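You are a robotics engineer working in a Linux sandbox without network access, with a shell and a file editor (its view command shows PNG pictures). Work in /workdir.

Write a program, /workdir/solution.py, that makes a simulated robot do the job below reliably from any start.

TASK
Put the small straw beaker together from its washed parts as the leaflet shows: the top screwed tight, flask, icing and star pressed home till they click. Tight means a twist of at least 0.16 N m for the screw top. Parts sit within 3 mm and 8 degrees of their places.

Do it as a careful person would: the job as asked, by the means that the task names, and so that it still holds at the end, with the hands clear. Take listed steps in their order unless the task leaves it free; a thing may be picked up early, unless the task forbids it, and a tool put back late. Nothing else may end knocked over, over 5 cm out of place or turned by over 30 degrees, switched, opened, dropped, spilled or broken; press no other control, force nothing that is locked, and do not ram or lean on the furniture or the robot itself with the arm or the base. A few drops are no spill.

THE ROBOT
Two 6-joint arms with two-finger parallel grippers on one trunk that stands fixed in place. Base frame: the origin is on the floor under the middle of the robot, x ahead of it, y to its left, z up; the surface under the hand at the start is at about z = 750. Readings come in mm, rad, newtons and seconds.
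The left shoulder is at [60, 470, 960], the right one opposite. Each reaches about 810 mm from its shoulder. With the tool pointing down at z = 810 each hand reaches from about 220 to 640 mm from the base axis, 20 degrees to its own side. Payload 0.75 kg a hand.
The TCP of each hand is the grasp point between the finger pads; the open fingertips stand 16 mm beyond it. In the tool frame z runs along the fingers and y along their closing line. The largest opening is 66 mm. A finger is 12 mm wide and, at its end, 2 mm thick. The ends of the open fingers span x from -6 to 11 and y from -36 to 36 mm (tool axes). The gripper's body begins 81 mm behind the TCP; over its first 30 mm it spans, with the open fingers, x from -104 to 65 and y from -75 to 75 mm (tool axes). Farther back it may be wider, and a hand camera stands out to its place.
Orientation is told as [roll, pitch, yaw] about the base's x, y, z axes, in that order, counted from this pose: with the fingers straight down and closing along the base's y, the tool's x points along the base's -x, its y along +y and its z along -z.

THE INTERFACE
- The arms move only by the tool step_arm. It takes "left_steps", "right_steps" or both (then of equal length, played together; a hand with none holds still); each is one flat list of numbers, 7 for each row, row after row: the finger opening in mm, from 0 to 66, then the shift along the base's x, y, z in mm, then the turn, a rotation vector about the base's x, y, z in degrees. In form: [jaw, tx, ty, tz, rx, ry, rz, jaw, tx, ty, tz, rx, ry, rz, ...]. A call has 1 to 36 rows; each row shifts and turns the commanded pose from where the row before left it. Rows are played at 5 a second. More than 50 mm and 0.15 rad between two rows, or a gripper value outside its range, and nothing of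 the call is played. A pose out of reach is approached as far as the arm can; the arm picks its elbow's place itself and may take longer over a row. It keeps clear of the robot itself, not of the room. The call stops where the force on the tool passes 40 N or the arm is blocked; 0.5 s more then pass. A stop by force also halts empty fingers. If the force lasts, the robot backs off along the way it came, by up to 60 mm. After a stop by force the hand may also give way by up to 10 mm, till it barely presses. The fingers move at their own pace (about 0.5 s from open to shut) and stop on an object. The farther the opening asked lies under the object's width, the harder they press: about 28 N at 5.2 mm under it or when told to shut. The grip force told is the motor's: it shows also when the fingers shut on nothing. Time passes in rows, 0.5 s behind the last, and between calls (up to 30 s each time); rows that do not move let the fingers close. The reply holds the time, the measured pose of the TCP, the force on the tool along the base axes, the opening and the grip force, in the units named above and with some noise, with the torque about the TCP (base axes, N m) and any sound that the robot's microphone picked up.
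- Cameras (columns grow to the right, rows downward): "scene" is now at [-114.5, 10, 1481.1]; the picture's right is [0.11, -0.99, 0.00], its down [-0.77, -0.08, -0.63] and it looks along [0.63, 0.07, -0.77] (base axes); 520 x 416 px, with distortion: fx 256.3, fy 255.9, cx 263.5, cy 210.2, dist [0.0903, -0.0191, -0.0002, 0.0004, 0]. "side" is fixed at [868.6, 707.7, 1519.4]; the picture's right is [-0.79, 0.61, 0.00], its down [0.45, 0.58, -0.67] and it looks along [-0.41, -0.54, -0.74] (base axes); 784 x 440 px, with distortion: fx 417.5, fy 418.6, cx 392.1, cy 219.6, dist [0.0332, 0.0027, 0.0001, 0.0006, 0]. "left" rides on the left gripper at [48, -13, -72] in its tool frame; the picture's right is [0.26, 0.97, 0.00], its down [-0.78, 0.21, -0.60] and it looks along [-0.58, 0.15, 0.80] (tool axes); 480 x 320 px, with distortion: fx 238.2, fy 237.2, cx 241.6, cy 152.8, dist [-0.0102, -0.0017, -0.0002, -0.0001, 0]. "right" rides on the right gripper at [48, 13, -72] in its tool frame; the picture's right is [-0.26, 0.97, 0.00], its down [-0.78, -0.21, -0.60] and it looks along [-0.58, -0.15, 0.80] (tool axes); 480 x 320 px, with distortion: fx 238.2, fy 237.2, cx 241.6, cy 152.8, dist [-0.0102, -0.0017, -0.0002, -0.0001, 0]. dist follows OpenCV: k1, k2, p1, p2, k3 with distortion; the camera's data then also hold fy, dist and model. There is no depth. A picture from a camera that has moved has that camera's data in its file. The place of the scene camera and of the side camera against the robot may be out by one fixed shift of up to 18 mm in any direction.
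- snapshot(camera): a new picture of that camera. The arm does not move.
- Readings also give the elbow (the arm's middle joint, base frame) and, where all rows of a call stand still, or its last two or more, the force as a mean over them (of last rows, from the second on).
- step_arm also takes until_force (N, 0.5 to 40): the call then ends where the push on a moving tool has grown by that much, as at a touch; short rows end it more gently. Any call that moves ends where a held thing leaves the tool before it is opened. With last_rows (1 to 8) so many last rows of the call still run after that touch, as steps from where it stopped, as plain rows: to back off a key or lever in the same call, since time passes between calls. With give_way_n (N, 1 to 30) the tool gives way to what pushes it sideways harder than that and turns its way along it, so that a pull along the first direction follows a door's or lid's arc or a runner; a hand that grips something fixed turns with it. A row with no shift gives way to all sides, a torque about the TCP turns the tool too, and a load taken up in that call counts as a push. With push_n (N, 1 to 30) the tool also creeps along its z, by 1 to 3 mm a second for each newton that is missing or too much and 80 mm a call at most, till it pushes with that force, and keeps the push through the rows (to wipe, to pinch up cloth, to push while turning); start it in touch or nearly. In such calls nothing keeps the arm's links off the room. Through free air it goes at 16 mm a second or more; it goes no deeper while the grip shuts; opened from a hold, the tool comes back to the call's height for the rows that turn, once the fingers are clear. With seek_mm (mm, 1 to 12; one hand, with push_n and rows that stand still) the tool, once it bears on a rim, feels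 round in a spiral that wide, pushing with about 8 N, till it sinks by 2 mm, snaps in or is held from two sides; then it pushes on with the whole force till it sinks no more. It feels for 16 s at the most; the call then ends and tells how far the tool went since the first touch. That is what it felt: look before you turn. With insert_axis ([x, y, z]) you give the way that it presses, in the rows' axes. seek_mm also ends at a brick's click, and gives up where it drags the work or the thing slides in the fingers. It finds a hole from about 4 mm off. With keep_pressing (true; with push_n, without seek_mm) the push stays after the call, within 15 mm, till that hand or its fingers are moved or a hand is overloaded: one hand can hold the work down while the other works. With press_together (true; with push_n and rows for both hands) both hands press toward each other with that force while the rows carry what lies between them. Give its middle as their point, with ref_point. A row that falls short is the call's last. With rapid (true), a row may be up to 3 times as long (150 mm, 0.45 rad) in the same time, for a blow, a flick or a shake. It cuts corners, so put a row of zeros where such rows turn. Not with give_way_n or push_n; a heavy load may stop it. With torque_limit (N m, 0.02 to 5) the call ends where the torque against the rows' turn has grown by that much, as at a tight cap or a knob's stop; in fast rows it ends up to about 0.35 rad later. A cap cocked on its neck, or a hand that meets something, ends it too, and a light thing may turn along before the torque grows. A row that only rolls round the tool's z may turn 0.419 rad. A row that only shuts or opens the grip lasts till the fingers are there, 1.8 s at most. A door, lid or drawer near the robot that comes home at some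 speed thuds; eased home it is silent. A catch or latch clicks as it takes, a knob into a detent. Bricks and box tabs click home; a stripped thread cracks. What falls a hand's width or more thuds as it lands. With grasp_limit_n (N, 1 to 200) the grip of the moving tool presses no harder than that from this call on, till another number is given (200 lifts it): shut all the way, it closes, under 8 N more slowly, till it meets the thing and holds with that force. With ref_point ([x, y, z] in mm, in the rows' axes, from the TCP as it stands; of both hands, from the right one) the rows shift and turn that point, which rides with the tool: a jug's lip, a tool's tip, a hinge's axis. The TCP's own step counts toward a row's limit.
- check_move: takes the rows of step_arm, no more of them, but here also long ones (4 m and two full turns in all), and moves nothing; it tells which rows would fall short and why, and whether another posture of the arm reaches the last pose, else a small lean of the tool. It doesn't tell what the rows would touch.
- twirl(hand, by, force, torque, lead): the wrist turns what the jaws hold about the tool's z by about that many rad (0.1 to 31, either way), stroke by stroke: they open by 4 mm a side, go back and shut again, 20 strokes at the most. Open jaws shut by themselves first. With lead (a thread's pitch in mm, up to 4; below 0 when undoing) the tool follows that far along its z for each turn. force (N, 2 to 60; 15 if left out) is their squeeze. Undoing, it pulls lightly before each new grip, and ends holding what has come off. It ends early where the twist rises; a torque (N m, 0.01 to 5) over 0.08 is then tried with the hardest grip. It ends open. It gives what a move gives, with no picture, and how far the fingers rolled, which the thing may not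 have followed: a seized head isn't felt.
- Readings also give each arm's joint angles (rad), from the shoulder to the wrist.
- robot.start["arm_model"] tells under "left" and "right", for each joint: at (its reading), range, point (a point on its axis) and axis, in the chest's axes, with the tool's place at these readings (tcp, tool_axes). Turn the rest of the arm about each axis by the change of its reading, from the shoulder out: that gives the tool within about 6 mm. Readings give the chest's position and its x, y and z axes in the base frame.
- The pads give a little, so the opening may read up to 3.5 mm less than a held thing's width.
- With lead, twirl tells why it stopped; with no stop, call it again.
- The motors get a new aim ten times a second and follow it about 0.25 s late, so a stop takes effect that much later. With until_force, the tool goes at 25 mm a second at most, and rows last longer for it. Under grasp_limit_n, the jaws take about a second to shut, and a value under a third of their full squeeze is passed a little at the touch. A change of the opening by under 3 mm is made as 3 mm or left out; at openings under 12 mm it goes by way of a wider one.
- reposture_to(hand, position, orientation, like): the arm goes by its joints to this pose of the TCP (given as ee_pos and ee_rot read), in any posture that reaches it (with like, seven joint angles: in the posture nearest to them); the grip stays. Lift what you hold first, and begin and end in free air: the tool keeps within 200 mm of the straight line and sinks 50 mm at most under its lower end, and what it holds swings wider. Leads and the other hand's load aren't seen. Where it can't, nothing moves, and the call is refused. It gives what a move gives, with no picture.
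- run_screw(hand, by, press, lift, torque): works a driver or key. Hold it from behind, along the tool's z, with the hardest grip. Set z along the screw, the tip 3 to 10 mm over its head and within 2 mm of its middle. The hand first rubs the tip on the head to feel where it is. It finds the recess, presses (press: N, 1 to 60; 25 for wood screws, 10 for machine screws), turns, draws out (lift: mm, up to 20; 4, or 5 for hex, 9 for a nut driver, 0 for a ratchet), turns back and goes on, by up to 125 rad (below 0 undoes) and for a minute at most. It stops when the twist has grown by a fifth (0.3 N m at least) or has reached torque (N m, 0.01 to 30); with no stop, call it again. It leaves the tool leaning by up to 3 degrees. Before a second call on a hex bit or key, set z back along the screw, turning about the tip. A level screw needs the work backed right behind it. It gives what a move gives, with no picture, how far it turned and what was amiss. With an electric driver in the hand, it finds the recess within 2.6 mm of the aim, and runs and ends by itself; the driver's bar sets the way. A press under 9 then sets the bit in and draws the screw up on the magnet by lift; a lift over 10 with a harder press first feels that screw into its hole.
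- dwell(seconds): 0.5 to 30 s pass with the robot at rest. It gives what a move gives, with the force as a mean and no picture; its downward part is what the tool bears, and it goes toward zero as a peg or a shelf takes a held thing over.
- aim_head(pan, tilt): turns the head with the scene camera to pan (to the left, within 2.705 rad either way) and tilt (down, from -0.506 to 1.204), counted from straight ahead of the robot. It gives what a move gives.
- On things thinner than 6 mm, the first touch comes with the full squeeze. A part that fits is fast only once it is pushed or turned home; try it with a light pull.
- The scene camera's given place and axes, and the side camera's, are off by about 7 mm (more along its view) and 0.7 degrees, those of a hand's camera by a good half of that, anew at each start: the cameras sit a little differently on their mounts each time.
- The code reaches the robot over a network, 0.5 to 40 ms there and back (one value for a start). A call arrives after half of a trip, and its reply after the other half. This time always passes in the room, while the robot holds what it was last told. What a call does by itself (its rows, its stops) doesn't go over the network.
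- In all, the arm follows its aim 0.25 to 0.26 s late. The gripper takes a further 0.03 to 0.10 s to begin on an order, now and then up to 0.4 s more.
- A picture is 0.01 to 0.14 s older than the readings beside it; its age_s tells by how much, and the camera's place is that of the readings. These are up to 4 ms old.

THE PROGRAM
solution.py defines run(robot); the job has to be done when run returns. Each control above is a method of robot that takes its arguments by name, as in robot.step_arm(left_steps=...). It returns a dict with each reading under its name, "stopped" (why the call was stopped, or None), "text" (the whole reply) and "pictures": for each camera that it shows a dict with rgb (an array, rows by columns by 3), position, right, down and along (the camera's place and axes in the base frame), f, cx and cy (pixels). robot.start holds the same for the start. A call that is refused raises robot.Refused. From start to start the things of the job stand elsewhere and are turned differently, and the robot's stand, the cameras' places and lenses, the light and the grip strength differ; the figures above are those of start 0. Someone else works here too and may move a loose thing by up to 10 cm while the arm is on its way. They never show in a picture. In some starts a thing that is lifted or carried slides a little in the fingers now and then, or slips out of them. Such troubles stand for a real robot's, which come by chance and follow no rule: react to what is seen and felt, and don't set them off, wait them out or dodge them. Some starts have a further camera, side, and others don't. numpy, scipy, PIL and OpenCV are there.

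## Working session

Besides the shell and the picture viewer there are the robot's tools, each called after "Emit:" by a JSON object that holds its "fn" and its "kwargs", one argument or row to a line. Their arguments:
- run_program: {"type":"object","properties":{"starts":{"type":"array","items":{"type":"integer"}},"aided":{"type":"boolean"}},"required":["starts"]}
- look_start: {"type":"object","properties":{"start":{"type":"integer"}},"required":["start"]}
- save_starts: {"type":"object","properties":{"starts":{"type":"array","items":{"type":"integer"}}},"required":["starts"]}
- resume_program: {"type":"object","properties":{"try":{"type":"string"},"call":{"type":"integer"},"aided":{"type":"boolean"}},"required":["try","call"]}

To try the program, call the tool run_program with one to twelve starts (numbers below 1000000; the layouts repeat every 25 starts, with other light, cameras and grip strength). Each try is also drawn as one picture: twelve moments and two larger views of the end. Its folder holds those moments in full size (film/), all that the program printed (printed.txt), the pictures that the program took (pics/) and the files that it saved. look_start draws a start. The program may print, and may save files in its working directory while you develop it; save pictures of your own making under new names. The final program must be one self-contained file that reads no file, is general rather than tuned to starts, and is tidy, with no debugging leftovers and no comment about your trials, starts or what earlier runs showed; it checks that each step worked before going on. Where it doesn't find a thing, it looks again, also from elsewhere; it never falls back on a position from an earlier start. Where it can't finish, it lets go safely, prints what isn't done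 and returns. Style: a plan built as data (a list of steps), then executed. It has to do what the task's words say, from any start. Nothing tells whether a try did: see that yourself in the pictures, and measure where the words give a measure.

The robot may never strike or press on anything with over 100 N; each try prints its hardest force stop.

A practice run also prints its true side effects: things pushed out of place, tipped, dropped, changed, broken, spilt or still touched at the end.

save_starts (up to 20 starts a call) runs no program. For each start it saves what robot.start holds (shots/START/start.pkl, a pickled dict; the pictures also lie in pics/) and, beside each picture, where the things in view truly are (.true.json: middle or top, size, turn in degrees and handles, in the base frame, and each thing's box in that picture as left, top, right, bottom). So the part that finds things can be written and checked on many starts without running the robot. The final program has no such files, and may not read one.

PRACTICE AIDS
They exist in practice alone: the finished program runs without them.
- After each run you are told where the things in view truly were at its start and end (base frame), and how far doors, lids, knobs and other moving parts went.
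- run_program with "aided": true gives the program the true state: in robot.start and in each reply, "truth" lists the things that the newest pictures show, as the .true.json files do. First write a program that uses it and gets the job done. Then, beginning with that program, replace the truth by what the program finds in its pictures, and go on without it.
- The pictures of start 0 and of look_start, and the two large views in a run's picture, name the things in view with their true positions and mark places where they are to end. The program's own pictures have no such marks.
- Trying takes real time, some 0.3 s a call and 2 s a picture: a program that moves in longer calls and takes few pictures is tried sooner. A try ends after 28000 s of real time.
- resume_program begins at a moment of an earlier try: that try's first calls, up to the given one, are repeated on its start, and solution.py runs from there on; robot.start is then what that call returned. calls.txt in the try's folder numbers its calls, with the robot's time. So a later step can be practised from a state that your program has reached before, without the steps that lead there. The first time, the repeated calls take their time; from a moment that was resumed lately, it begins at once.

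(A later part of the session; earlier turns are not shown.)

```bash
cd /workdir; cat src/g_job.py
```

```text
# ---------------------------------------------------------------- the plan


@dataclass
class Step:
    """A part goes down onto another one, or onto the table.

    gate is its height over that one where the two meet, within how well it has to be aimed there, seat
    where it ends, slides how far over the seat the fingers leave it. It has to point along the in_line parts.
    """
    part: str
    onto: str = None
    gate: float = 0.0
    within: float = 0.45
    seat: float = 0.0
    slides: float = 0.0
    finish: str = None
    in_line: tuple = ()


@dataclass
class Alignment:
    """A part that is free to swing round the beaker's axis is checked against others, and brought in line with them."""
    part: str
    in_line: tuple


PLAN = [
    Step("boot"),
    Step("flask", "boot", gate=35.3, within=0.8, seat=5, finish="click"),
    Step("band", "flask", gate=108, seat=30.3, slides=70),
    Step("collar", "flask", gate=133, seat=109.5),
    Step("sieve", "flask", gate=134, within=0.6, seat=38.8, slides=13),
    Step("seal", "sieve", gate=101, seat=97.6, slides=2, finish="square"),
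    Step("top", "seal", gate=4.8, within=0.6, seat=-18.4, slides=6, finish="screw"),
    Step("straw", "top", gate=39, seat=-67.5),
    Step("loop", "top", gate=39, seat=27.4, in_line=("collar",)),
    Step("icing", "straw", gate=125, seat=100, finish="click"),
    Step("star", "straw", gate=139, seat=119, finish="click", in_line=("loop",)),
    Alignment("loop", ("star",)),
    Alignment("collar", ("loop", "star")),
]
ATTEMPTS = 7


# ---------------------------------------------------------------- the table and what is on it

SURVEY = {  # x, y, z of the hand, and the heading and lean of its fingers in degrees
    "left": [(360, 140, 980, -60, 30), (240, 220, 1020, -20, 0), (470, 220, 980, 40, 30), (510, 300, 1020, 60, 0),
             (510, 540, 1020, -60, 0), (240, 620, 1020, -20, 0)],
    "right": [(280, -60, 1020, 80, 0), (440, -140, 1020, -40, 0), (480, -140, 980, 40, 30), (510, -300, 1020, 60, 0),
              (240, -460, 980, 80, 30), (300, -360, 990, -10, 15)]}
STANDING = (6, 6, 1.0, 0.7 * DEG, 0.7 * DEG, 0.1 * DEG)
SEATED = (0.6, 0.6, 0.4, 0.2 * DEG, 0.2 * DEG, 4 * DEG)
FRESH = (3, 3, 4, 3 * DEG, 3 * DEG, 6 * DEG)
LESS_SURE = (7, 7, 7, 3, 3, 3)


def around(point, radius):
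    return np.maximum(point[:2] - radius, WHOLE_TABLE[0]), np.minimum(point[:2] + radius, WHOLE_TABLE[1])


def steadied(body, before):
    """The body's pose; a round one is spun back about its axis to how it was taken to lie before."""
    pose = body.pose
    if body.part.symmetry:
        return pose
    return frame(pose[:3, 3], swing(before[:3, 2], pose[:3, 2]) @ before[:3, :3])


class Bench:
    """Knows where the things are, looks at them and gets the arms about between them."""

    def __init__(self, robot):
        self.rig = Rig(robot)
        self.arms = list(self.rig.arms.values())
        self.things, self.last_seen, self.built = {}, {}, {}
        self.rounds = itertools.count()

    def other(self, arm):
        return self.rig.arms[OTHER[arm.hand]]

    def free_arms(self):
        return [arm for arm in self.arms if arm.held is None and not arm.steadying]

    def clouds(self, *without):
        return [apply(body.pose, body.part.cloud) for name, body in self.things.items() if name not in without]

    def lose(self, name):
        self.last_seen[name] = self.things.pop(name).pose

    def park(self, arm):
        self.travel(arm, PARKED[arm.hand])

    def make_way(self, arm, *goals):
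        """Parks the other arm if it is near any of the arm's goals."""
        other = self.other(arm)
        room = Room([other.cloud()])
        if other in self.free_arms() and min(room.gap(arm, goal, OPEN, arm.load) for goal in goals) < 18:
            self.park(other)

    def travel(self, arm, goal):
        if strain(goal) == np.inf:
            raise Setback(f"the {arm.hand} arm cannot reach there")
        other, parking = self.other(arm), goal is PARKED[arm.hand]
        if not parking:
            self.make_way(arm, goal)
        path = arm.route(goal, Room([*self.clouds(), other.cloud()]))
        if path is None and other in self.free_arms() and not parking:
            self.park(other)
            path = arm.route(goal, Room([*self.clouds(), other.cloud()]))
        if path is None:
            raise Setback(f"the {arm.hand} arm finds no free way")
        arm.follow([joints - sag(joints) for joints in path], pace=40 if arm.held is None else 30, rest=2)

    def look_round(self):
        """Views of the whole table; each further round takes them from somewhat different places."""
        varied = next(self.rounds)
        views, random = [], np.random.default_rng(varied)
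        for arm in self.free_arms():
            arm.jaw = OPEN
            for station in SURVEY[arm.hand]:
                for attempt in range(30):
                    x, y, z, yaw, lean = station + random.normal(size=5) * [40, 40, 15, 35, 8] * (varied + attempt > 0)
                    joints = arm.solve(frame((x, y, z), tool_rotation(yaw * DEG, lean * DEG)))
                    if strain(joints) < np.inf and z > 960 and Room(self.clouds()).gap(arm, joints, OPEN) > 24:
                        self.travel(arm, joints)
                        views.append(self.rig.view(arm.hand))
                        break
        return views

    def look_at(self, arm, point, elevation, distances=(180, 220, 270, 330), keep_clear=()):
        """Two views of a point, from different sides."""
        views, arm.jaw = [], OPEN
        if self.other(arm) in self.free_arms() and np.linalg.norm(self.other(arm).pose[:3, 3] - point) < 220:
            self.park(self.other(arm))
        room = Room([*self.clouds(), self.other(arm).cloud(), *keep_clear])
        for joints in two_vantages(arm, point, room, elevation, distances):
            self.travel(arm, joints)
            views.append(self.rig.view(arm.hand))
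            views[-1].spread *= LESS_SURE
        return views

    def glance(self, arm):
        """A view from each hand as it stands; the given one's is the surer."""
        views = [self.rig.view(each.hand) for each in (arm, self.other(arm))]
        views[1].spread *= LESS_SURE
        return views

    def nearest_free_arm(self, point):
        return min(self.free_arms(), key=lambda arm: np.linalg.norm(SHOULDER[arm.hand] - point))

    def survey(self):
        """Looks over the whole table, finds the things and calibrates the arms on them."""
        for arm in self.arms:
            arm.settle()
        views = []
        for _ in range(3):
            views += self.look_round()
            self.things = find_things(views)
            if len(self.things) == len(PARTS):
                break

    def board_at(self, pose):
        """The board and what lies on it, as they are once it has been moved to that pose."""
        poses = {name: inverse(self.things["board"].pose) @ body.pose for name, body in self.things.items() if name not in self.built}
        return {name: Body(PARTS[name], pose @ own) for name, own in poses.items() if (np.abs(own[:2, 3]) < BOARD_HALF).all()}

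    def follow_board(self, views):
        """Notes where the loose board has got to, if the views show that."""
        board, others = self.things.get("board"), self.things.values()
        still = fitted(views, board.anew(RACKED), others, (5, 3, 2)) if board else 1
        if still > 0.7:
            return
        guesses = [Body(board.part, shifted(board.pose, 12 * way)) for way in (0 * X, X, -X, Y, -Y)]
        guesses += filter(None, [len(views) > 2 and still < 0.3 and locate_board(views)])
        merits = [fitted(views, guess, others) - min(np.linalg.norm(guess.centre - board.centre) / 200, 0.1) for guess in guesses]
        if max(merits) > max(still + 0.06, 0.5):
            self.things.update(self.board_at(guesses[np.argmax(merits)].pose))
            note(f"  board moved from {board.centre.round()} to {self.things['board'].centre.round()} true {DBG['truth'].get('board', {}).get('centre')}")  #dbg

    def identify(self, views, name, area):
        """Looks for a loose or racked part in the views, and notes where it is."""
        self.follow_board(views)
        racked = name in ON_BOARD and "board" in self.things and locate_racked(views, name, self.things)
        body = racked or locate(views, PARTS[name], self.things, area)
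        if body:
            self.things[name] = body
        return body

    def look_for(self, name):
        """Looks for a part round where it was last, and then all over the table; tells whether it was found."""
        views = []
        if name in self.last_seen:
            point = apply(self.last_seen[name], PARTS[name].mesh.centre) * [1, 1, 0] + (TABLE + 20) * Z
            views = self.look_at(self.nearest_free_arm(point), point, 60, (280, 330, 380))
            if views and self.identify(views, name, around(point, 190)):
                return True
        for _ in range(2):
            views += self.look_round()
            if self.identify(views, name, WHOLE_TABLE):
                return True
        return False

    def measure(self, views, bodies):
        matches = refine(views, bodies, [*self.things.values(), *(arm.held for arm in self.arms if arm.held)])
        sketch(self, views, matches, bodies)  #dbg
        return matches

    def measure_beaker(self, views, *fresh):
        """Measures the beaker as a whole, with parts just put on it and whatever the hands hold; again if it has shifted.

        Gives the share of the outline that was borne out for the beaker and for each of the parts.
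        """
        before, held = dict(self.things), [arm.held for arm in self.arms]
        for _ in range(3):
            shift = (self.things["boot"].pose - before["boot"].pose)[:3, 3] * [1, 1, 0]
            self.things.update({name: Body(PARTS[name], shifted(before[name].pose, shift)) for name in (*self.built, *fresh)})
            for arm, body in zip(self.arms, held):
                arm.held = body and body.anew(HELD)
            seen = self.fit_beaker(views, fresh)
            if np.linalg.norm(self.things["boot"].x[:2]) < 3:
                break
        return seen

    def fit_beaker(self, views, fresh):
        before = self.things["boot"].pose
        for view in views:
            view.x[:] = 0
        boot = Body(PARTS["boot"], frame(before[:3, 3] * [1, 1, 0] + TABLE * Z), STANDING)
        stand = inverse(frame(before[:3, 3], swing(Z, before[:3, 2])))
        for name in fresh:
            self.things[name] = Body(PARTS[name], stand @ self.things[name].pose, FRESH, base=boot)
        for name, height in self.built.items():
            seat = frame(height * Z, turn(heading(self.things[name].pose[:, 0]) * Z))
            self.things[name] = Body(PARTS[name], seat, SEATED, base=boot)
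        self.things["boot"] = boot
        beaker = [self.things[name] for name in self.built]
        others = [*(arm.held for arm in self.arms if arm.held), *(self.things[name] for name in fresh)]
        matches = self.measure(views, [*others, *beaker])
        return {"beaker": support(matches, *beaker or others),
                **{body.part.name: support(matches, body) for body in [*beaker, *others]}}

    def trace_beaker(self, views):
        """Searches the views for the beaker within a hand's width of where it stood; tells whether it is there."""
        before, random = dict(self.things), np.random.default_rng(0)
        foot = before["boot"].pose[:3, 3] * [1, 1, 0] + TABLE * Z
        known = {name: body for name, body in before.items() if name not in self.built}
        known.update({arm.hand: arm.held for arm in self.arms if arm.held})
        terms = []
        for name in [name for name in ("boot", "flask", "band", "collar", "top", "icing") if name in self.built]:
            points = random.permutation(apply(before[name].pose, PARTS[name].sparse) - foot)[:40]
            terms.append(([Evidence(view, PARTS[name], known.values()) for view in views], points, np.ones(len(points))))
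        boot = locate(views, PARTS["boot"], known, around(foot, 130)) if len(terms) == 1 else None
        stand = boot.pose if boot else sweep(terms, (*(foot[:2] - 130), -np.pi / 2), (*(foot[:2] + 130), np.pi / 2))
        self.things.update({name: Body(PARTS[name], stand @ frame(-foot) @ before[name].pose) for name in self.built})
        agreed = self.measure_beaker(views)["beaker"]
        note(f"  traced beaker to {self.things['boot'].pose[:3, 3].round()} from {foot.round()} {agreed:.2f}")  #dbg
        if agreed < 0.5:
            self.things = before
        return agreed >= 0.5

    def check_beaker(self, views, least=0.45):
        """Measures the beaker; if it is not where it was, looks for it farther afield and has the step taken anew."""
        before, held = dict(self.things), [arm.held for arm in self.arms]
        seen = self.measure_beaker(views)
        if seen["beaker"] >= least:
            return seen
        self.things, point = before, before["boot"].pose[:3, 3] + 50 * Z
        for arm, body in zip(self.arms, held):
            arm.held = body
        found = self.trace_beaker(views)
        for arm in self.free_arms():
            found = found or self.trace_beaker(self.look_at(arm, point, 40, (300, 350, 400)))
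        for arm, body in zip(self.arms, held):
            arm.held = body
        raise Setback("the beaker has been moved" if found else "the beaker is not seen standing")

    def look_before(self, arm, name):
        """Measures the part before the hand, or looks for it nearby; gives it, or None if it is not in view."""
        views, seen = [self.rig.view(arm.hand)], self.things[name].anew(LOOSE)
        agreed = support(self.measure(views, [seen]), seen)
        unmoved = agreed > 0.38 and np.linalg.norm(seen.x[:2]) < 4
        if not (unmoved and name in ON_BOARD):
            self.follow_board(views)
        if unmoved or agreed > 0.55:
            self.things[name] = Body(seen.part, steadied(seen, seen.home))
            return seen
        self.lose(name)
        return self.identify(views, name, around(seen.centre, 130))

    def look_in_hand(self, arm):
        """Measures how the part sits in the fingers, where it may have swivelled, slid or given way."""
        view, held, pad = self.rig.view(arm.hand), arm.held, arm.hold.grip.pad
        squashes = {held.x[6], 0.08, 0.16, 0.24} if held.part.soft else {0}
        best = (-1, None)
        for swivel, slide in sorted(itertools.product(range(-36, 37, 12), (0, 5, -4)), key=lambda at: abs(at[0]) + 2 * abs(at[1])):
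            moved = frame(pad + slide * Z, turn(swivel * DEG * Y)) @ frame(-pad) @ held.pose
            for squash in squashes:
                guess = Body(held.part, moved, HELD, arm.hand, squash)
                best = max(best, (support(refine([view], [guess], []), guess), guess), key=lambda pair: pair[0])
            if best[0] > 0.75:
                break
< truncated lines 306-674 >
...else frame(own[:3, 3] * [1, 1, 0] + TABLE * Z)
        pose = inverse(onto) @ own
        turned = np.abs(self.out_of_line(step)).max(initial=0)
        return pose[2, 3] - step.seat, np.hypot(*pose[:2, 3]), angle_between(pose[:3, 2], Z) / DEG, turned / DEG

    def threaded(self, step):
        """Whether the part is on the beaker's axis, if perhaps not yet all the way down."""
        if step.part not in self.things:
            return False
        high, off, lean, turned = self.misfit(step)
        if step.onto is None:
            spots, own = self.building_spots(), self.things[step.part].pose[:3, 3]
            return lean < 5 and any(cost < spots[0][0] + 0.5 and np.linalg.norm(spot - own) < 14 for cost, spot in spots)
        leeway = 1.7 if step.finish == "square" else 1
        return -4 < high < step.gate - step.seat + 2 and off < 4 * leeway and lean < 14 * leeway and turned < 30

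    def seated(self, step):
        high, off, lean, _ = self.misfit(step)
        return self.threaded(step) and high < (1.3 if step.finish == "square" else 2.0) and off < 2.6 and lean < 5

    def inspect(self, step, views):
        """Measures where the step's part is on the beaker; looks closer and longer if it is not plainly seated."""
        before = dict(self.things)
        seen = self.measure_beaker(views, step.part)
        note(f"misfit {step.part} {np.round(self.misfit(step), 1)} support {seen[step.part]:.2f}")  #dbg
        unscrewed = step.finish == "screw" and not self.tight
        if seen[step.part] < 0.55 or not (self.threaded(step) if unscrewed else self.seated(step)):
            self.things = before
            self.lose(step.part)
            if not self.find_on_beaker(step):
                raise Setback(f"the {step.part} is not seen on the beaker")

    def find_on_beaker(self, step):
        """Looks for a part at all heights over its seat; tells whether it was found."""
        def seat():
            point = apply(self.things[step.onto].pose, step.seat * Z) if step.onto else last[:3, 3]
            return frame(point, turn(heading(last[:, 0]) * Z))

        part, last, tried = PARTS[step.part], self.last_seen.get(step.part, np.eye(4)), []
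        heights = np.arange(0, step.gate - step.seat + 6, 8)
        point, clouds = apply(seat(), part.mesh.vertices[:, 2].max() * Z), [apply(seat(), part.sparse + high * Z) for high in heights]
        views = self.look_at(self.nearest_free_arm(point), point, 26, keep_clear=clouds)
        if step.onto:
            self.check_beaker(views, 0.3)
        before, lowest = self.things, seat()
        for high in heights:
            self.things = {**before, step.part: Body(part, shifted(lowest, high * Z))}
            tried.append((self.measure_beaker(views, step.part)[step.part], self.things))
            if tried[-1][0] > 0.7:
                break
        agreed, things = max(tried, key=lambda entry: entry[0])
        self.things = things; note(f"misfit {step.part} {np.round(self.misfit(step), 1)} closer look {agreed:.2f}")  #dbg
        self.things = things if agreed > 0.4 else before
        return agreed > 0.4

    def search(self, step):
        """Finds a lost part again: on the beaker first if it was lost over it, and else on the table first."""
        ways = [lambda: self.look_for(step.part), lambda: step.onto and self.find_on_beaker(step)]
        if step.onto and np.linalg.norm((self.last_seen.get(step.part, 0) - self.things[step.onto].pose)[:2, 3]) < 30:
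            ways.reverse()
        if not any(way() for way in ways):
            raise Setback(f"the {step.part} is nowhere to be seen")

    def press_home(self, step):
        """Presses the part down with the fingertips, set on it either side of its axis."""
        body = self.things[step.part]
        crown = body.part.crown
        move = best_grasp(self.arms, body, [crown], self.clouds(step.part))
        if move is None:
            raise Setback(f"no hand can press on the {step.part}")
        arm, upright = move.arm, frame(rotation=swing(body.pose[:3, 2], Z) @ body.pose[:3, :3])
        arm.jaw = OPEN
        self.travel(arm, arm.solve(shifted(body.pose @ inverse(move.hold.pose), 45 * Z)))
        self.measure_beaker(self.glance(arm), step.part)
        tool = shifted(upright, self.things[step.part].pose[:3, 3]) @ inverse(move.hold.pose)
        seated = shifted(tool, -(self.misfit(step)[0] + 3) * Z)
        arm.jaw = crown.width
        arm.glide(shifted(tool, 14 * Z), -Z, crown.pad, within=1)
        arm.glide(shifted(seated, -2 * Z), -Z, crown.pad, within=1.2, pace=5)
        arm.press(seated, crown.pad, 30 if step.finish == "click" else min(5 + 7 * self.presses, 20))
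        self.presses += 1
        arm.glide(shifted(tool, 20 * Z), Z, crown.pad, within=3, pace=8, feel=20)
        arm.jaw = OPEN
        arm.follow([arm.raised(arm.aim, 35)], pace=15, rest=2)
        return arm

    def square_up(self, step):
        """Shuts the fingers round the seal and the flange under it, one way and across, to centre the one on the other."""
        seat = apply(self.things[step.onto].pose, step.seat * Z)
        arm, first = min(itertools.product(self.arms, np.arange(0, 360, 15) * DEG), key=lambda way: sum(
            strain(way[0].solve(frame(seat + 40 * Z, tool_rotation(way[1] + across)))) for across in (0, np.pi / 2)))
        for yaw in (first, first + np.pi / 2):
            rotation = tool_rotation(yaw)
            arm.jaw = OPEN
            self.travel(arm, arm.solve(frame(seat + 55 * Z, rotation)))
            self.measure_beaker(self.glance(arm), step.part)
            seat = apply(self.things[step.onto].pose, step.seat * Z)
            tool = frame(seat - rotation @ [FINGER_MIDDLE, 0, FINGER_TIP - 3], rotation)
            arm.jaw = 60
            arm.glide(shifted(tool, 12 * Z), -Z, within=1.5)
            arm.glide(tool, -Z, within=1.2, pace=5)
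            arm.set_jaw(0, 6)
            peek(self, OTHER[arm.hand], 'sq'); note(f"square {arm.posture.width}")  #dbg
            arm.set_jaw(54)
            arm.back_away()
        self.presses += 1
        return arm

    def screw(self, step):
        """One hand steadies the flask while the other, upright over the top, twirls it tight."""
        top, flask = self.things[step.part], self.things["flask"]
        options = []
        for turner in self.arms:
            tools = [frame(apply(top.pose, TWIRL_HEIGHT * Z), tool_rotation(yaw * DEG)) for yaw in range(0, 360, 10)]
            tool = min(tools, key=lambda tool: strain(turner.solve(tool)))
            if strain(turner.solve(shifted(tool, 50 * Z))) < np.inf:
                sweep = [turner.cloud(turner.solve(tool) + roll * np.eye(6)[5]) for roll in np.linspace(-3, 3, 9)]
                move = best_grasp([self.other(turner)], flask, STEADYING, [*self.clouds("flask"), *sweep])
                if move:
                    options.append((move.cost + strain(turner.solve(tool)), turner, tool, move))
        if not options:
            raise Setback("the hands cannot get at the top and the flask together")
        _, turner, tool, move = min(options, key=lambda option: option[0])
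        holder = move.arm
        note(f"screw {turner.hand} holder cost {move.cost:.1f} z {(flask.pose @ inverse(move.hold.pose))[:3, 2].round(2)} open {move.opening}")  #dbg
        turner.jaw = holder.jaw = OPEN
        self.travel(holder, holder.solve(backed_off(flask.pose @ inverse(move.hold.pose), 70)))
        holder.steadying = True
        self.travel(turner, turner.solve(shifted(tool, 50 * Z)))
        self.measure_beaker(self.glance(holder), step.part)
        self.close_on(holder, steadied(self.things["flask"], flask.pose) @ inverse(move.hold.pose), move)
        self.measure_beaker(self.glance(turner), step.part)
        tool = frame(apply(self.things[step.part].pose, TWIRL_HEIGHT * Z), tool[:3, :3])
        turner.glide(shifted(tool, 20 * Z), -Z, within=0.8)
        for _ in range(6):
            turner.glide(tool, -Z, within=0.8, pace=6)
            reply = self.rig.call("twirl", hand=turner.hand, by=6.0, force=20, torque=0.3, lead=3)
            note(f"twirled {reply['stopped']} w {turner.posture.width} {turner.miss(tool, np.zeros(3), -Z)} F {turner.force} {holder.force} q {np.degrees(turner.joints).round()} T {reply[turner.hand + '_wrist_torque']}")  #dbg
            self.tight = "rose to the torque" in f"{reply['stopped']} {reply['text']}"
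            turner.aim = turner.joints
            turner.set_jaw(OPEN)
            tool[:3, :3] = swing(turner.pose[:3, 2], -Z) @ turner.pose[:3, :3]
            if self.tight or reply["stopped"] and "nothing" not in reply["stopped"]:
                break
        turner.back_away()
        turner.settle()
        holder.set_jaw(OPEN)
        holder.steadying = False
        holder.back_away()
        return turner

    def look_over(self, step):
        """Measures the finished beaker from two sides, wherever the step's part may have swung to."""
        point, part = self.things["top"].centre, PARTS[step.part]
        views = self.look_at(self.nearest_free_arm(point), point, 40, (220, 270, 330))
        self.check_beaker(views)
        guesses = [Body(part, self.things[step.part].pose @ frame(rotation=turn(angle * Z)), SEATED)
                   for angle in np.arange(0, part.symmetry - 0.1, 15 * DEG)]
        self.things[step.part] = max(guesses, key=lambda guess: fitted(views, guess, self.things.values()))
        if self.measure_beaker(views)[step.part] < 0.4:
            raise Setback(f"the {step.part} is not seen on the beaker")
        note(f"misfit line {step.part} {(self.out_of_line(step) / DEG).round(1)} " + " ".join(f"{n} {heading(self.things[n].pose[:, 0]) / DEG:.1f}/{DBG['truth'].get(n, {}).get('yaw')}" for n in ('collar', 'loop', 'star')))  #dbg

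    def swing_round(self, step):
        """Shuts the fingers gently where the part's end belongs, which swings it round to there."""
        def wanted():
            angle = np.clip(-self.out_of_line(step).mean(), -LONGEST_SWING, LONGEST_SWING)
            return self.things[step.part].pose @ frame(rotation=turn(angle * Z))

        def opened(arm, hold):
            tool = wanted() @ inverse(hold.pose)
            gap = min(room.gap(arm, arm.solve(backed_off(tool, distance)), OPEN) for distance in (0, 20, 60))
            return 8 / gap if gap > 1.5 else np.inf, None

        part, room = PARTS[step.part], Room(self.clouds())
        move = best_grasp(self.arms, Body(part, wanted()), part.ends, self.clouds(step.part), opened, upright=0)
        if move is None:
            raise Setback(f"no hand can turn the {step.part}")
        arm = move.arm
        note(f"pick swing {step.part} {arm.hand} cost {move.cost:.1f} lean {move.hold.lean} spin {move.hold.spin} at {move.hold.grip.height} {move.hold.grip.aside}")  #dbg
        arm.jaw = move.opening = OPEN
        self.travel(arm, arm.solve(backed_off(wanted() @ inverse(move.hold.pose), 60)))
        self.measure_beaker(self.glance(arm))
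        pose = wanted()
        self.close_on(arm, pose @ inverse(move.hold.pose), move)
        peek(self, OTHER[arm.hand], 'swing'); peek(self, arm.hand, 'swing')  #dbg
        self.things[step.part] = Body(part, pose)
        arm.set_jaw(OPEN)
        arm.back_away()

    def align(self, step):
        """One go at an alignment; ends with the part seen in line."""
        self.look_over(step)
        if np.abs(self.out_of_line(step)).max() > IN_LINE:
            self.swing_round(step)
            self.look_over(step)
        if np.abs(self.out_of_line(step)).max() > IN_LINE:
            raise Setback(f"the {step.part} is out of line")

    def done(self, step):
        finished = {"click": self.rig.clicks > 0 or self.presses > 2, "screw": self.tight}
        return self.seated(step) and finished.get(step.finish, True)

    def carry_out(self, step):
        """One go at a step, from wherever its part is now; ends with the part checked in its place."""
        if not self.things:
            self.survey()
            save_state(self, "surveyed")  #dbg
        if step.part not in self.things and not any(arm.held for arm in self.arms):
            self.search(step)
        if not self.threaded(step) or self.presses > 2 and not self.seated(step):
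            self.put_on(step)
        if self.threaded(step) and not self.done(step) and step.onto:
            arm = {"screw": self.screw, "square": self.square_up}.get(step.finish, self.press_home)(step)
            self.inspect(step, self.glance(arm))
        if not self.done(step):
            raise Setback(f"the {step.part} is not home")
        if step.finish == "click" and not self.rig.clicks:
            print(f"{step.part}: it is pressed down to its seat, but no click was heard")
        self.built[step.part] = self.built.get(step.onto, 0) + step.seat

    def recover(self, setback):
        """Gets the hands out of whatever they were in the middle of."""
        for arm in self.arms:
            arm.steadying = False
            if arm.held and (isinstance(setback, Slip) and setback.arm is arm or arm.posture.width < 0.8):
                self.last_seen[arm.held.part.name] = arm.held_pose
                arm.held = None
        for arm in sorted(self.arms, key=lambda arm: arm.pose[2, 2]):
            if Room(self.clouds()).gap(arm, arm.joints, arm.posture.width, arm.load) < 15:
                if arm.held:
                    self.lift(arm)
                else:
                    arm.set_jaw(min(arm.posture.width + 12, OPEN))
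                    arm.back_away()
            arm.settle()

    def achieve(self, step):
        """Takes the step, again if need be; tells whether it was done."""
        for _ in range(ATTEMPTS):
            try:
                if self.setback:
                    setback, self.setback = self.setback, None
                    self.recover(setback)
                (self.align if isinstance(step, Alignment) else self.carry_out)(step)
                return True
            except (Setback, np.linalg.LinAlgError) as setback:
                print(f"{step.part}: {setback}")
                note(f"SETBACK {step.part}: {setback}"); save_state(self, f"setback{DBG['calls']}")  #dbg
                self.setback = setback
        return False

    def withdraw(self):
        """Lays down whatever is still held and takes the hands away."""
        for arm in self.arms:
            try:
                if arm.held:
                    self.set_down(arm)
                arm.jaw = arm.jaw if arm.held else OPEN
                self.park(arm)
            except Setback as setback:
                print(f"the {arm.hand} hand stays where it is: {setback}")


def run(robot):
    job = Job(robot)
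    left = list(itertools.dropwhile(job.achieve, PLAN))
    job.withdraw()
    names = [f"{'lining up' if isinstance(step, Alignment) else 'fitting'} the {step.part}" for step in left]
    print("Not done: " + ", ".join(names) if left else "The beaker is put together.")
```

```bash
cd /workdir; sed -n 300,680p src/g_job.py
```

```text
            moved = frame(pad + slide * Z, turn(swivel * DEG * Y)) @ frame(-pad) @ held.pose
            for squash in squashes:
                guess = Body(held.part, moved, HELD, arm.hand, squash)
                best = max(best, (support(refine([view], [guess], []), guess), guess), key=lambda pair: pair[0])
            if best[0] > 0.75:
                break
        arm.held = best[1].anew(HELD)
        if support(self.measure([view], [arm.held]), arm.held) < 0.3:
            arm.held = held
            if abs(arm.posture.width - arm.hold.grip.width) > 6 or arm.posture.width < 1:
                raise Slip(f"the {held.part.name} is not in the fingers", arm)

    def free_spots(self, name, room, xs, ys):
        """Points on the table with their distances from other things, where that is more than room."""
        spots = np.array([(x, y, TABLE) for x in range(*xs, 10) for y in range(*ys, 10)])
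        gaps = cKDTree(Room(self.clouds(name)).points[:, :2]).query(spots[:, :2])[0]
        return spots[gaps > room], gaps[gaps > room]

    def building_spots(self):
        """Free spots that both hands reach, best first, as (cost, point)."""
        spots, gaps = self.free_spots("boot", 46, (300, 460), (-160, 220))
        reaches = np.sort([np.linalg.norm((spots - SHOULDER[hand])[:, :2], axis=1) for hand in HANDS], axis=0)
        costs = (np.maximum(100 - gaps, 0) / 18) ** 2 + (np.maximum(reaches[1] - 530, 0) / 28) ** 2
        return [(costs[k], spots[k]) for k in np.argsort(costs) if reaches[0, k] < 550]

    def spare_poses(self, part):
        """The ways that a part can be laid down on a free spot to the left, in the middle or to the right."""
        spots, gaps = self.free_spots(part.name, part.mesh.radius + 15, (300, 560), (-300, 560))
        costs = [np.maximum(part.mesh.radius + 70 - gaps, 0) * 4 + np.linalg.norm(spots[:, :2] - (400, 280 * side), axis=1) / 2
                 for side in (1, 0, -1)]
        return [shifted(resting(part, tilt, yaw * DEG, 0), spots[cost.argmin()])
                for cost in costs if len(cost) for tilt in part.rests for yaw in range(0, 360, 30)]


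# ---------------------------------------------------------------- handling the parts

HOVER = 16.0
PINCH, SLIDE, SEAL_BORE = 4.7, 1.0, 16.9
HOPS = 4
TWIRL_HEIGHT = 28.0
STEADYING = [Grip(height, 52, 12, 40) for height in (80, 86)]
AWKWARD = 14.0
BOARD_DRAW = 30.0
IN_LINE, LONGEST_SWING = 4.5 * DEG, 14 * DEG


class Job(Bench):
    """Carries out the steps of the plan."""

    def __init__(self, robot):
        super().__init__(robot)
        self.tight, self.presses, self.board_drawn, self.setback = False, 0, False, None

    def places(self, step):
        """The poses that the step's part may end in, with their costs, and how high it has to come in."""
        if step.onto is None:
            return [(cost, frame(spot, turn(yaw * DEG * Z))) for cost, spot in self.building_spots()[:3]
                    for yaw in range(0, 360, 20)], 40
        onto = self.things[step.onto].pose
        seat = apply(onto, step.gate * Z) + (step.seat + step.slides - step.gate) * Z
        peak = max(apply(self.things[name].pose, PARTS[name].mesh.vertices)[:, 2].max() for name in self.built)
        if step.part == "collar":
            yaws = [(abs(off) / 8, (line + off) * DEG) for line in (0, 180) for off in (0, -15, 15, -30, 30)]
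        elif step.in_line:
            yaws = [(0, heading(self.things[step.in_line[0]].pose[:, 0]) + flip) for flip in (0, np.pi)]
            yaws = [(0, yaw + dbg_yaw(step)) for _, yaw in yaws]  #dbg
        else:
            yaws = [(0, yaw * DEG) for yaw in range(0, 360, 10)]
        return [(cost, frame(seat, turn(yaw * Z))) for cost, yaw in yaws], peak - seat[2] + HOVER

    def stopovers(self, name, places=None, rise=0):
        """Poses on the table from which a part can be taken again, to one of the places if given, with what that costs."""
        part, others = PARTS[name], self.clouds(name)
        placing = placer(part, places, rise, others) if places else lambda arm, hold: (0, None)
        moves = [(best_grasp(self.arms, Body(part, pose), part.grips, others, placing), pose) for pose in self.spare_poses(part)]
        return [(move.cost, pose) for move, pose in moves if move]

    def shift(self, name, stopovers, *without, brushing=0.0):
        """The best grasp that takes a part to one of the stopovers, or None; brushing counts the things that much less tall."""
        body = self.things[name]
        others = [cloud - brushing * (cloud - TABLE) * Z for cloud in self.clouds(name, *without)]
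        grips = [*body.part.grips, *body.part.shifting]
        move = best_grasp(self.arms, body, grips, others, placer(body.part, stopovers, 30, others), upright=0)
        return move and replace(move, stopovers=stopovers)

    def draw_board_aside(self, step, stopovers):
        """Once in the job, slides the board a little by its post if that lets a hand at the step's part; tells whether it did."""
        if "board" not in self.things or self.board_drawn:
            return False
        before, board = dict(self.things), self.things["board"]
        move = best_grasp(self.arms, board, board.part.shifting, self.clouds("board"), upright=0)
        for angle in (180, 135, 225, 90, 270, 0) if move else ():
            way = turn(angle * DEG * Z) @ X
            moved = self.board_at(shifted(board.pose, BOARD_DRAW * way))
            self.things.update(moved)
            cloud = apply(moved["board"].pose, board.part.cloud)
            helps = Room(self.clouds(*moved)).tree.query(cloud)[0].min() > 8 and self.shift(step.part, stopovers)
            self.things.update(before)
            if helps:
                break
        else:
            return False
        arm, self.board_drawn = move.arm, True
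        note(f"pick board {arm.hand} cost {move.cost:.1f} lean {move.hold.lean} way {way.round(1)}")  #dbg
        arm.jaw = OPEN
        self.travel(arm, arm.solve(backed_off(board.pose @ inverse(move.hold.pose), 60)))
        self.follow_board([self.rig.view(arm.hand)])
        self.close_on(arm, self.things["board"].pose @ inverse(move.hold.pose), move)
        held = inverse(arm.pose) @ self.things["board"].pose
        arm.glide(shifted(arm.pose, BOARD_DRAW * way), way, move.hold.grip.pad, within=3, pace=6, feel=15)
        self.things.update(self.board_at(shifted(self.things["board"].pose, (arm.pose @ held - self.things["board"].pose)[:3, 3] * [1, 1, 0])))
        arm.set_jaw(OPEN)
        arm.back_away()
        self.follow_board(self.glance(arm))
        return True

    def choose_move(self, step):
        """The grasp for the step's part: straight to its place or, failing a good one, to a better lie on the table.

        If there is neither, a part or the board is got out of its way, or at last a grasp with less room to spare is taken.
        """
        body, others = self.things[step.part], self.clouds(step.part)
        places, rise = self.places(step)
        move = best_grasp(self.arms, body, body.part.grips, others, placer(body.part, places, rise, others))
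        if move and move.cost < AWKWARD:
            return move
        stopovers = self.stopovers(step.part, places, rise)
        detour = self.shift(step.part, stopovers)
        if detour or move:
            return detour if move is None or detour and detour.cost < move.cost - 2 else move
        loose = [name for name, thing in self.things.items() if thing.part.grips and name not in (step.part, *self.built)]
        for name in sorted(loose, key=lambda name: np.linalg.norm(self.things[name].centre - body.centre))[:3]:
            if self.shift(step.part, stopovers, name):
                away = [(cost, pose) for cost, pose in self.stopovers(name) if np.linalg.norm(pose[:3, 3] - body.centre) > 220]
                move = self.shift(name, away)
                if move:
                    return move
        if self.draw_board_aside(step, stopovers):
            return self.choose_move(step)
        for brushing in (0.08, 0.16):
            move = self.shift(step.part, stopovers, brushing=brushing)
            if move:
                return move
        self.lose(step.part)
        raise Setback(f"no hand can take the {step.part} to its place")

    def approach(self, step):
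        """Brings a hand before the part to be taken next and measures it there; gives the move and the pose to shut in."""
        for _ in range(4):
            move = self.choose_move(step)
            arm, name = move.arm, move.part.name
            before = self.things[name].pose
            tool = before @ inverse(move.hold.pose)
            note(f"pick {name} {arm.hand} cost {move.cost:.1f} direct {not move.stopovers} lean {move.hold.lean} open {move.opening} tool z {tool[:3, 2].round(2)} q {np.degrees(arm.solve(tool)).round()}")  #dbg
            self.make_way(arm, arm.solve(tool))
            arm.jaw = OPEN
            self.travel(arm, arm.solve(backed_off(tool, 60)))
            seen = self.look_before(arm, name)
            if seen:
                now = steadied(seen, before) @ inverse(move.hold.pose)
                if np.linalg.norm(now[:3, 3] - tool[:3, 3]) < 15 and np.linalg.norm(rotvec_of(now[:3, :3] @ tool[:3, :3].T)) < 0.25:
                    return move, now
            elif not self.look_for(name):
                break
        raise Setback(f"the {step.part} is not found where it was seen")

    def close_on(self, arm, tool, move):
        """Goes the last stretch to a grasp and shuts the fingers."""
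        grip, way = move.hold.grip, way_in(tool)
        arm.jaw = move.opening
        arm.glide(backed_off(tool, grip.depth + 14), way, grip.pad, within=0.9)
        if arm.glide(tool, way, grip.pad, within=1.2, pace=6) > 3:
            raise Setback("the fingers met something on their way")
        arm.set_jaw(0, grip.squeeze)
        note(f" shut {arm.posture.width} force {self.rig.reading[arm.hand + '_gripper_force']} at {arm.miss(tool, grip.pad, way)[:2]}")  #dbg
        if not max(0.65 * grip.width - 2, 0.8) < arm.posture.width < grip.width + 6:
            raise Setback("the fingers missed")

    def widen_gap(self, arm, astride, pad):
        """Pushes the seal against its peg from behind, which doubles the gap on the other side."""
        arm.jaw = 49
        arm.glide(shifted(astride, 9 * Z), -Z, pad, within=1.2)
        arm.glide(astride, -Z, pad, within=1.5, pace=5)
        arm.glide(shifted(astride, 6.6 * astride[:3, 1]), astride[:3, 1], pad, within=1.5, pace=3, feel=3)
        peek(self, arm.hand, 'pushed')  #dbg
        arm.set_jaw(57)
        arm.glide(shifted(arm.pose, 11 * Z), Z, pad, within=3, pace=8)

    def slide_into_gap(self, arm, goal, pad):
        """Sets the inner fingertip down on the peg's edge and slides it outward till it sinks; tells whether it did."""
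        outward = unit(goal[:3, 1] * [1, 1, 0])
        landing = shifted(goal, -SLIDE * outward)
        arm.glide(shifted(landing, 4.5 * Z), -Z, pad, within=0.6, pace=2)
        arm.glide(landing, -Z, pad, within=1.2, pace=1.5, feel=3.5)
        for pulls in range(16):
            ahead, aside, _ = arm.miss(goal, pad, -Z)
            note(f"   slide ahead {ahead:.1f} out {-aside @ outward:.1f} side {np.cross(aside, outward)[2]:.1f} push {arm.force[2] - arm.drag:.1f} pull {arm.force @ outward:.1f}")  #dbg
            if ahead < 0.7 or aside @ outward < -2:
                break
            arm.nudge(pad, 1.2 * outward - 0.5 * Z * (arm.force[2] < arm.drag + 1.5))
        arm.nudge(pad, -0.5 * pulls * outward)
        for _ in range(4):
            ahead, aside, _ = arm.miss(goal, pad, -Z)
            note(f"   sink ahead {ahead:.1f} out {-aside @ outward:.1f} side {np.cross(aside, outward)[2]:.1f} push {arm.force[2] - arm.drag:.1f} pull {arm.force @ outward:.1f}")  #dbg
            if ahead < 0.3:
                break
            arm.nudge(pad, -0.8 * Z)
        return ahead < 1.0

    def pinch(self, arm, tool, move):
        """Takes the seal by the top of its wall, with the corner of one fingertip inside it."""
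        grip, outward, first = move.hold.grip, tool[:3, 1], self.things["seal"].centre
        deep = shifted(tool, -PINCH * Z)
        if first[2] > TABLE + ON_BOARD["seal"][2, 3] - 4:
            self.widen_gap(arm, shifted(deep, -grip.closing * outward), grip.pad)
        arm.jaw = 9
        for _ in range(2):
            arm.glide(shifted(deep, self.things["seal"].centre - first + 7 * Z), -Z, grip.pad, within=1.2)
            seen = self.things["seal"].anew(LOOSE)
            if support(self.measure([self.rig.view(arm.hand)], [seen]), seen) < 0.4:
                break
            self.things["seal"] = Body(seen.part, steadied(seen, seen.home))
            goal = shifted(deep, seen.centre - first + (arm.posture.width / 2 + SEAL_BORE - grip.closing) * outward)
            sunk = self.slide_into_gap(arm, goal, grip.pad)
            note(f" pinch attempt {arm.miss(goal, grip.pad, -Z)[0]:.1f} out {-arm.miss(goal, grip.pad, -Z)[1] @ outward:.1f} w {arm.posture.width}"); peek(self, arm.hand, 'pinch')  #dbg
            if sunk:
                arm.set_jaw(0)
                note(f" pinched {arm.posture.width} at {arm.miss(goal, grip.pad, -Z)[:2]}")  #dbg
                break
            arm.glide(shifted(goal, 9 * Z), Z, grip.pad, within=2, pace=4)
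        if not 1 < arm.posture.width < 5:
            raise Setback("the fingers missed")

    def pick(self, step):
        """Takes up the step's part, or one that is in its way; gives the move."""
        move, tool = self.approach(step)
        arm, part = move.arm, move.part
        (self.pinch if part.name == "seal" else self.close_on)(arm, tool, move)
        arm.held, arm.hold = Body(part, inverse(arm.pose) @ self.things.pop(part.name).pose, HELD, arm.hand), move.hold
        self.lift(arm)
        self.rig.clicks = self.presses = 0
        self.look_in_hand(arm)
        return move

    def lift(self, arm):
        """Raises the held part straight up till it is off whatever it stands on or in."""
        own, others = apply(arm.held_pose, arm.held.part.cloud), Room(self.clouds()).points
        within = cKDTree(own[:, :2]).query(others[:, :2], distance_upper_bound=8)[0] < 8
        height = np.clip(others[within, 2].max(initial=0) - own[:, 2].min() + 9, 14, 130)
        arm.glide(shifted(arm.pose, height * Z), Z, arm.hold.grip.pad, within=4, pace=10, feel=18)
        arm.follow([arm.raised(arm.aim, 30)], pace=15, rest=1)

    def choose_place(self, arm, places, rise):
        hold = Hold(arm.hold.grip, arm.held.pose)
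        return best_place(arm, arm.held.part, hold, places, rise, Room(self.clouds()), -2)[1]

    def set_down(self, arm, places=()):
        """Puts what the hand holds on the table: in the best of the places, or else anywhere free."""
        place = self.choose_place(arm, places, 30)
        if place is None:
            place = self.choose_place(arm, [(0, pose) for pose in self.spare_poses(arm.held.part)], 30)
        if place is None:
            raise Setback(f"the {arm.held.part.name} cannot be laid down as it is held")
        self.travel(arm, arm.solve(shifted(place, 45 * Z) @ inverse(arm.held.pose)))
        self.look_in_hand(arm)
        arm.glide(shifted(place, -1.5 * Z) @ inverse(arm.held.pose), -Z, arm.hold.grip.pad, within=3, pace=12, feel=5)
        self.let_go(arm)

    def let_go(self, arm, slides=0.0):
        """Opens the fingers where the part is and backs away from it."""
        body = Body(arm.held.part, shifted(arm.held_pose, -slides * Z))
        self.things[body.part.name], arm.held = body, None
        extras = (5,) if arm.hold.grip.corner else (5, 8, 14, 24)
        arm.set_jaw(best_opening(arm, arm.joints, arm.hold.grip.width, Room(self.clouds()), extras)[0])
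        arm.back_away()

    def line_up(self, arm, step):
        """Measures the held part and the beaker together, from two sides with the free hand's camera."""
        onto = self.things[step.onto].pose
        lowered = arm.cloud() - (arm.held_pose[2, 3] - onto[2, 3] - step.seat - step.slides) * Z
        views = self.look_at(self.other(arm), apply(onto, step.gate * Z) + 8 * Z, 26, keep_clear=[lowered])
        views.append(self.rig.view(arm.hand))
        held, seen = arm.held, self.check_beaker(views)
        if seen[step.part] < 0.55:
            arm.held = held
            self.look_in_hand(arm)
            seen = self.measure_beaker(views)
        if seen[step.part] < 0.4:
            self.set_down(arm)
            raise Setback(f"the {step.part} could not be made out in the fingers")

    def work_down(self, arm, seated):
        """Lowers a part that is through its gate; where it catches, eases it up and tries a little to the side."""
        foot, aside = arm.held.pose[:3, 3], np.zeros(3)
        for hop in range(HOPS):
            left = arm.glide(shifted(seated, aside - Z), -Z, foot, within=2.5, pace=3.5, feel=3.5)
            note(f" hop attempt {hop}: {left:.1f}")  #dbg
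            if left < 6 or hop == HOPS - 1:
                return
            peek(self, self.other(arm).hand, 'hop')  #dbg
            aside, drag = turn(2.4 * hop * Z) @ X, arm.drag
            arm.glide(shifted(seated, aside + (left + 1.5) * Z), Z, foot, within=1.2, pace=2)
            arm.way, arm.drag = -Z, drag

    def insert(self, arm, step):
        """Brings the held part over the beaker and lowers it to its seat; gives the tool's pose for that."""
        places, rise = self.places(step)
        place = self.choose_place(arm, places, rise)
        if place is None:
            self.set_down(arm, self.stopovers(step.part, places, rise))
            raise Setback(f"the {step.part} sat too badly in the fingers")
        self.travel(arm, arm.solve(shifted(place, (rise + 14) * Z) @ inverse(arm.held.pose)))
        arm.glide(shifted(place, rise * Z) @ inverse(arm.held.pose), -Z, arm.held.pose[:3, 3], within=2)
        for attempt in range(4):
            self.line_up(arm, step)
            places, rise = self.places(step)
            place = min((pose for _, pose in places), key=lambda pose: angle_between(pose[:3, 0], place[:3, 0]))
            if not step.in_line:
                place = frame(place[:3, 3], swing(arm.held_pose[:3, 2], Z) @ arm.held_pose[:3, :3])
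            foot, seated = arm.held.pose[:3, 3], place @ inverse(arm.held.pose)
            gate = apply(self.things[step.onto].pose, step.gate * Z)[2]
            if arm.hold.grip.closing:
                seated = shifted(seated, max(gate + 1.5 - apply(seated, hand_corners(0))[:, 2].min(), 0) * Z)
            travel = max(gate - apply(seated, foot)[2], 0)
            seated = shifted(seated, dbg_offset(step))  #dbg
            arm.glide(shifted(seated, (travel + 3) * Z), -Z, foot, within=step.within, pace=10)
            arm.glide(shifted(seated, max(travel - 4, 0) * Z), -Z, foot, within=0.7 if step.slides else 1.5, pace=2, feel=5)
            left = arm.miss(seated, foot, -Z)[0]
            note(f" {step.part} attempt {attempt}: {left:.1f} of {travel:.1f} left; {arm.miss(seated, foot, -Z)[1].round(1)}")  #dbg
            if left < max(travel - 2.5, 2):
                if travel > 8:
                    self.work_down(arm, seated)
                return seated
            peek(self, self.other(arm).hand, 'in')  #dbg
            arm.glide(shifted(seated, (rise + 10) * Z), Z, foot, within=3, pace=8, feel=20)
            arm.glide(shifted(seated, rise * Z), -Z, foot, within=2)
        self.set_down(arm)
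        raise Setback(f"the {step.part} did not go onto the {step.onto}")

    def put_on(self, step):
        """Gets the step's part from wherever it is into its place, and lets go of it."""
        arm = next((arm for arm in self.arms if arm.held), None)
        if arm and arm.held.part.name != step.part:
            self.set_down(arm)
            raise Setback("another part was still in the hand")
        for _ in range(4):
            if not (arm and arm.held):
                move = self.pick(step)
                arm = move.arm
                if move.stopovers:
                    self.set_down(arm, move.stopovers)
        if arm.held is None:
            raise Setback(f"the {step.part} still lies badly")
        if step.onto is None:
            self.set_down(arm, self.places(step)[0])
            return self.inspect(step, [self.rig.view(arm.hand)])
        seated = self.insert(arm, step)
        if step.finish == "click":
            arm.press(seated, arm.held.pose[:3, 3], 26)
        self.let_go(arm, step.slides if step.finish != "screw" else 0)
        return self.inspect(step, self.glance(arm))

    # ---- checking and finishing

    def out_of_line(self, step):
        """How far the part is turned from each of those that it has to be in line with."""
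        own, *others = (heading(self.things[name].pose[:, 0]) for name in (step.part, *step.in_line))
        turned = wrap(own - np.array(others), np.pi)
        turned = turned - dbg_yaw(step)  #dbg
        return turned

    def misfit(self, step):
        """How far the part is over its seat and off its axis, and by how many degrees it leans and is turned."""
        own = self.things[step.part].pose
        onto = self.things[step.onto].pose if step.onto else frame(own[:3, 3] * [1, 1, 0] + TABLE * Z)
        pose = inverse(onto) @ own
        turned = np.abs(self.out_of_line(step)).max(initial=0)
        return pose[2, 3] - step.seat, np.hypot(*pose[:2, 3]), angle_between(pose[:3, 2], Z) / DEG, turned / DEG

    def threaded(self, step):
        """Whether the part is on the beaker's axis, if perhaps not yet all the way down."""
```

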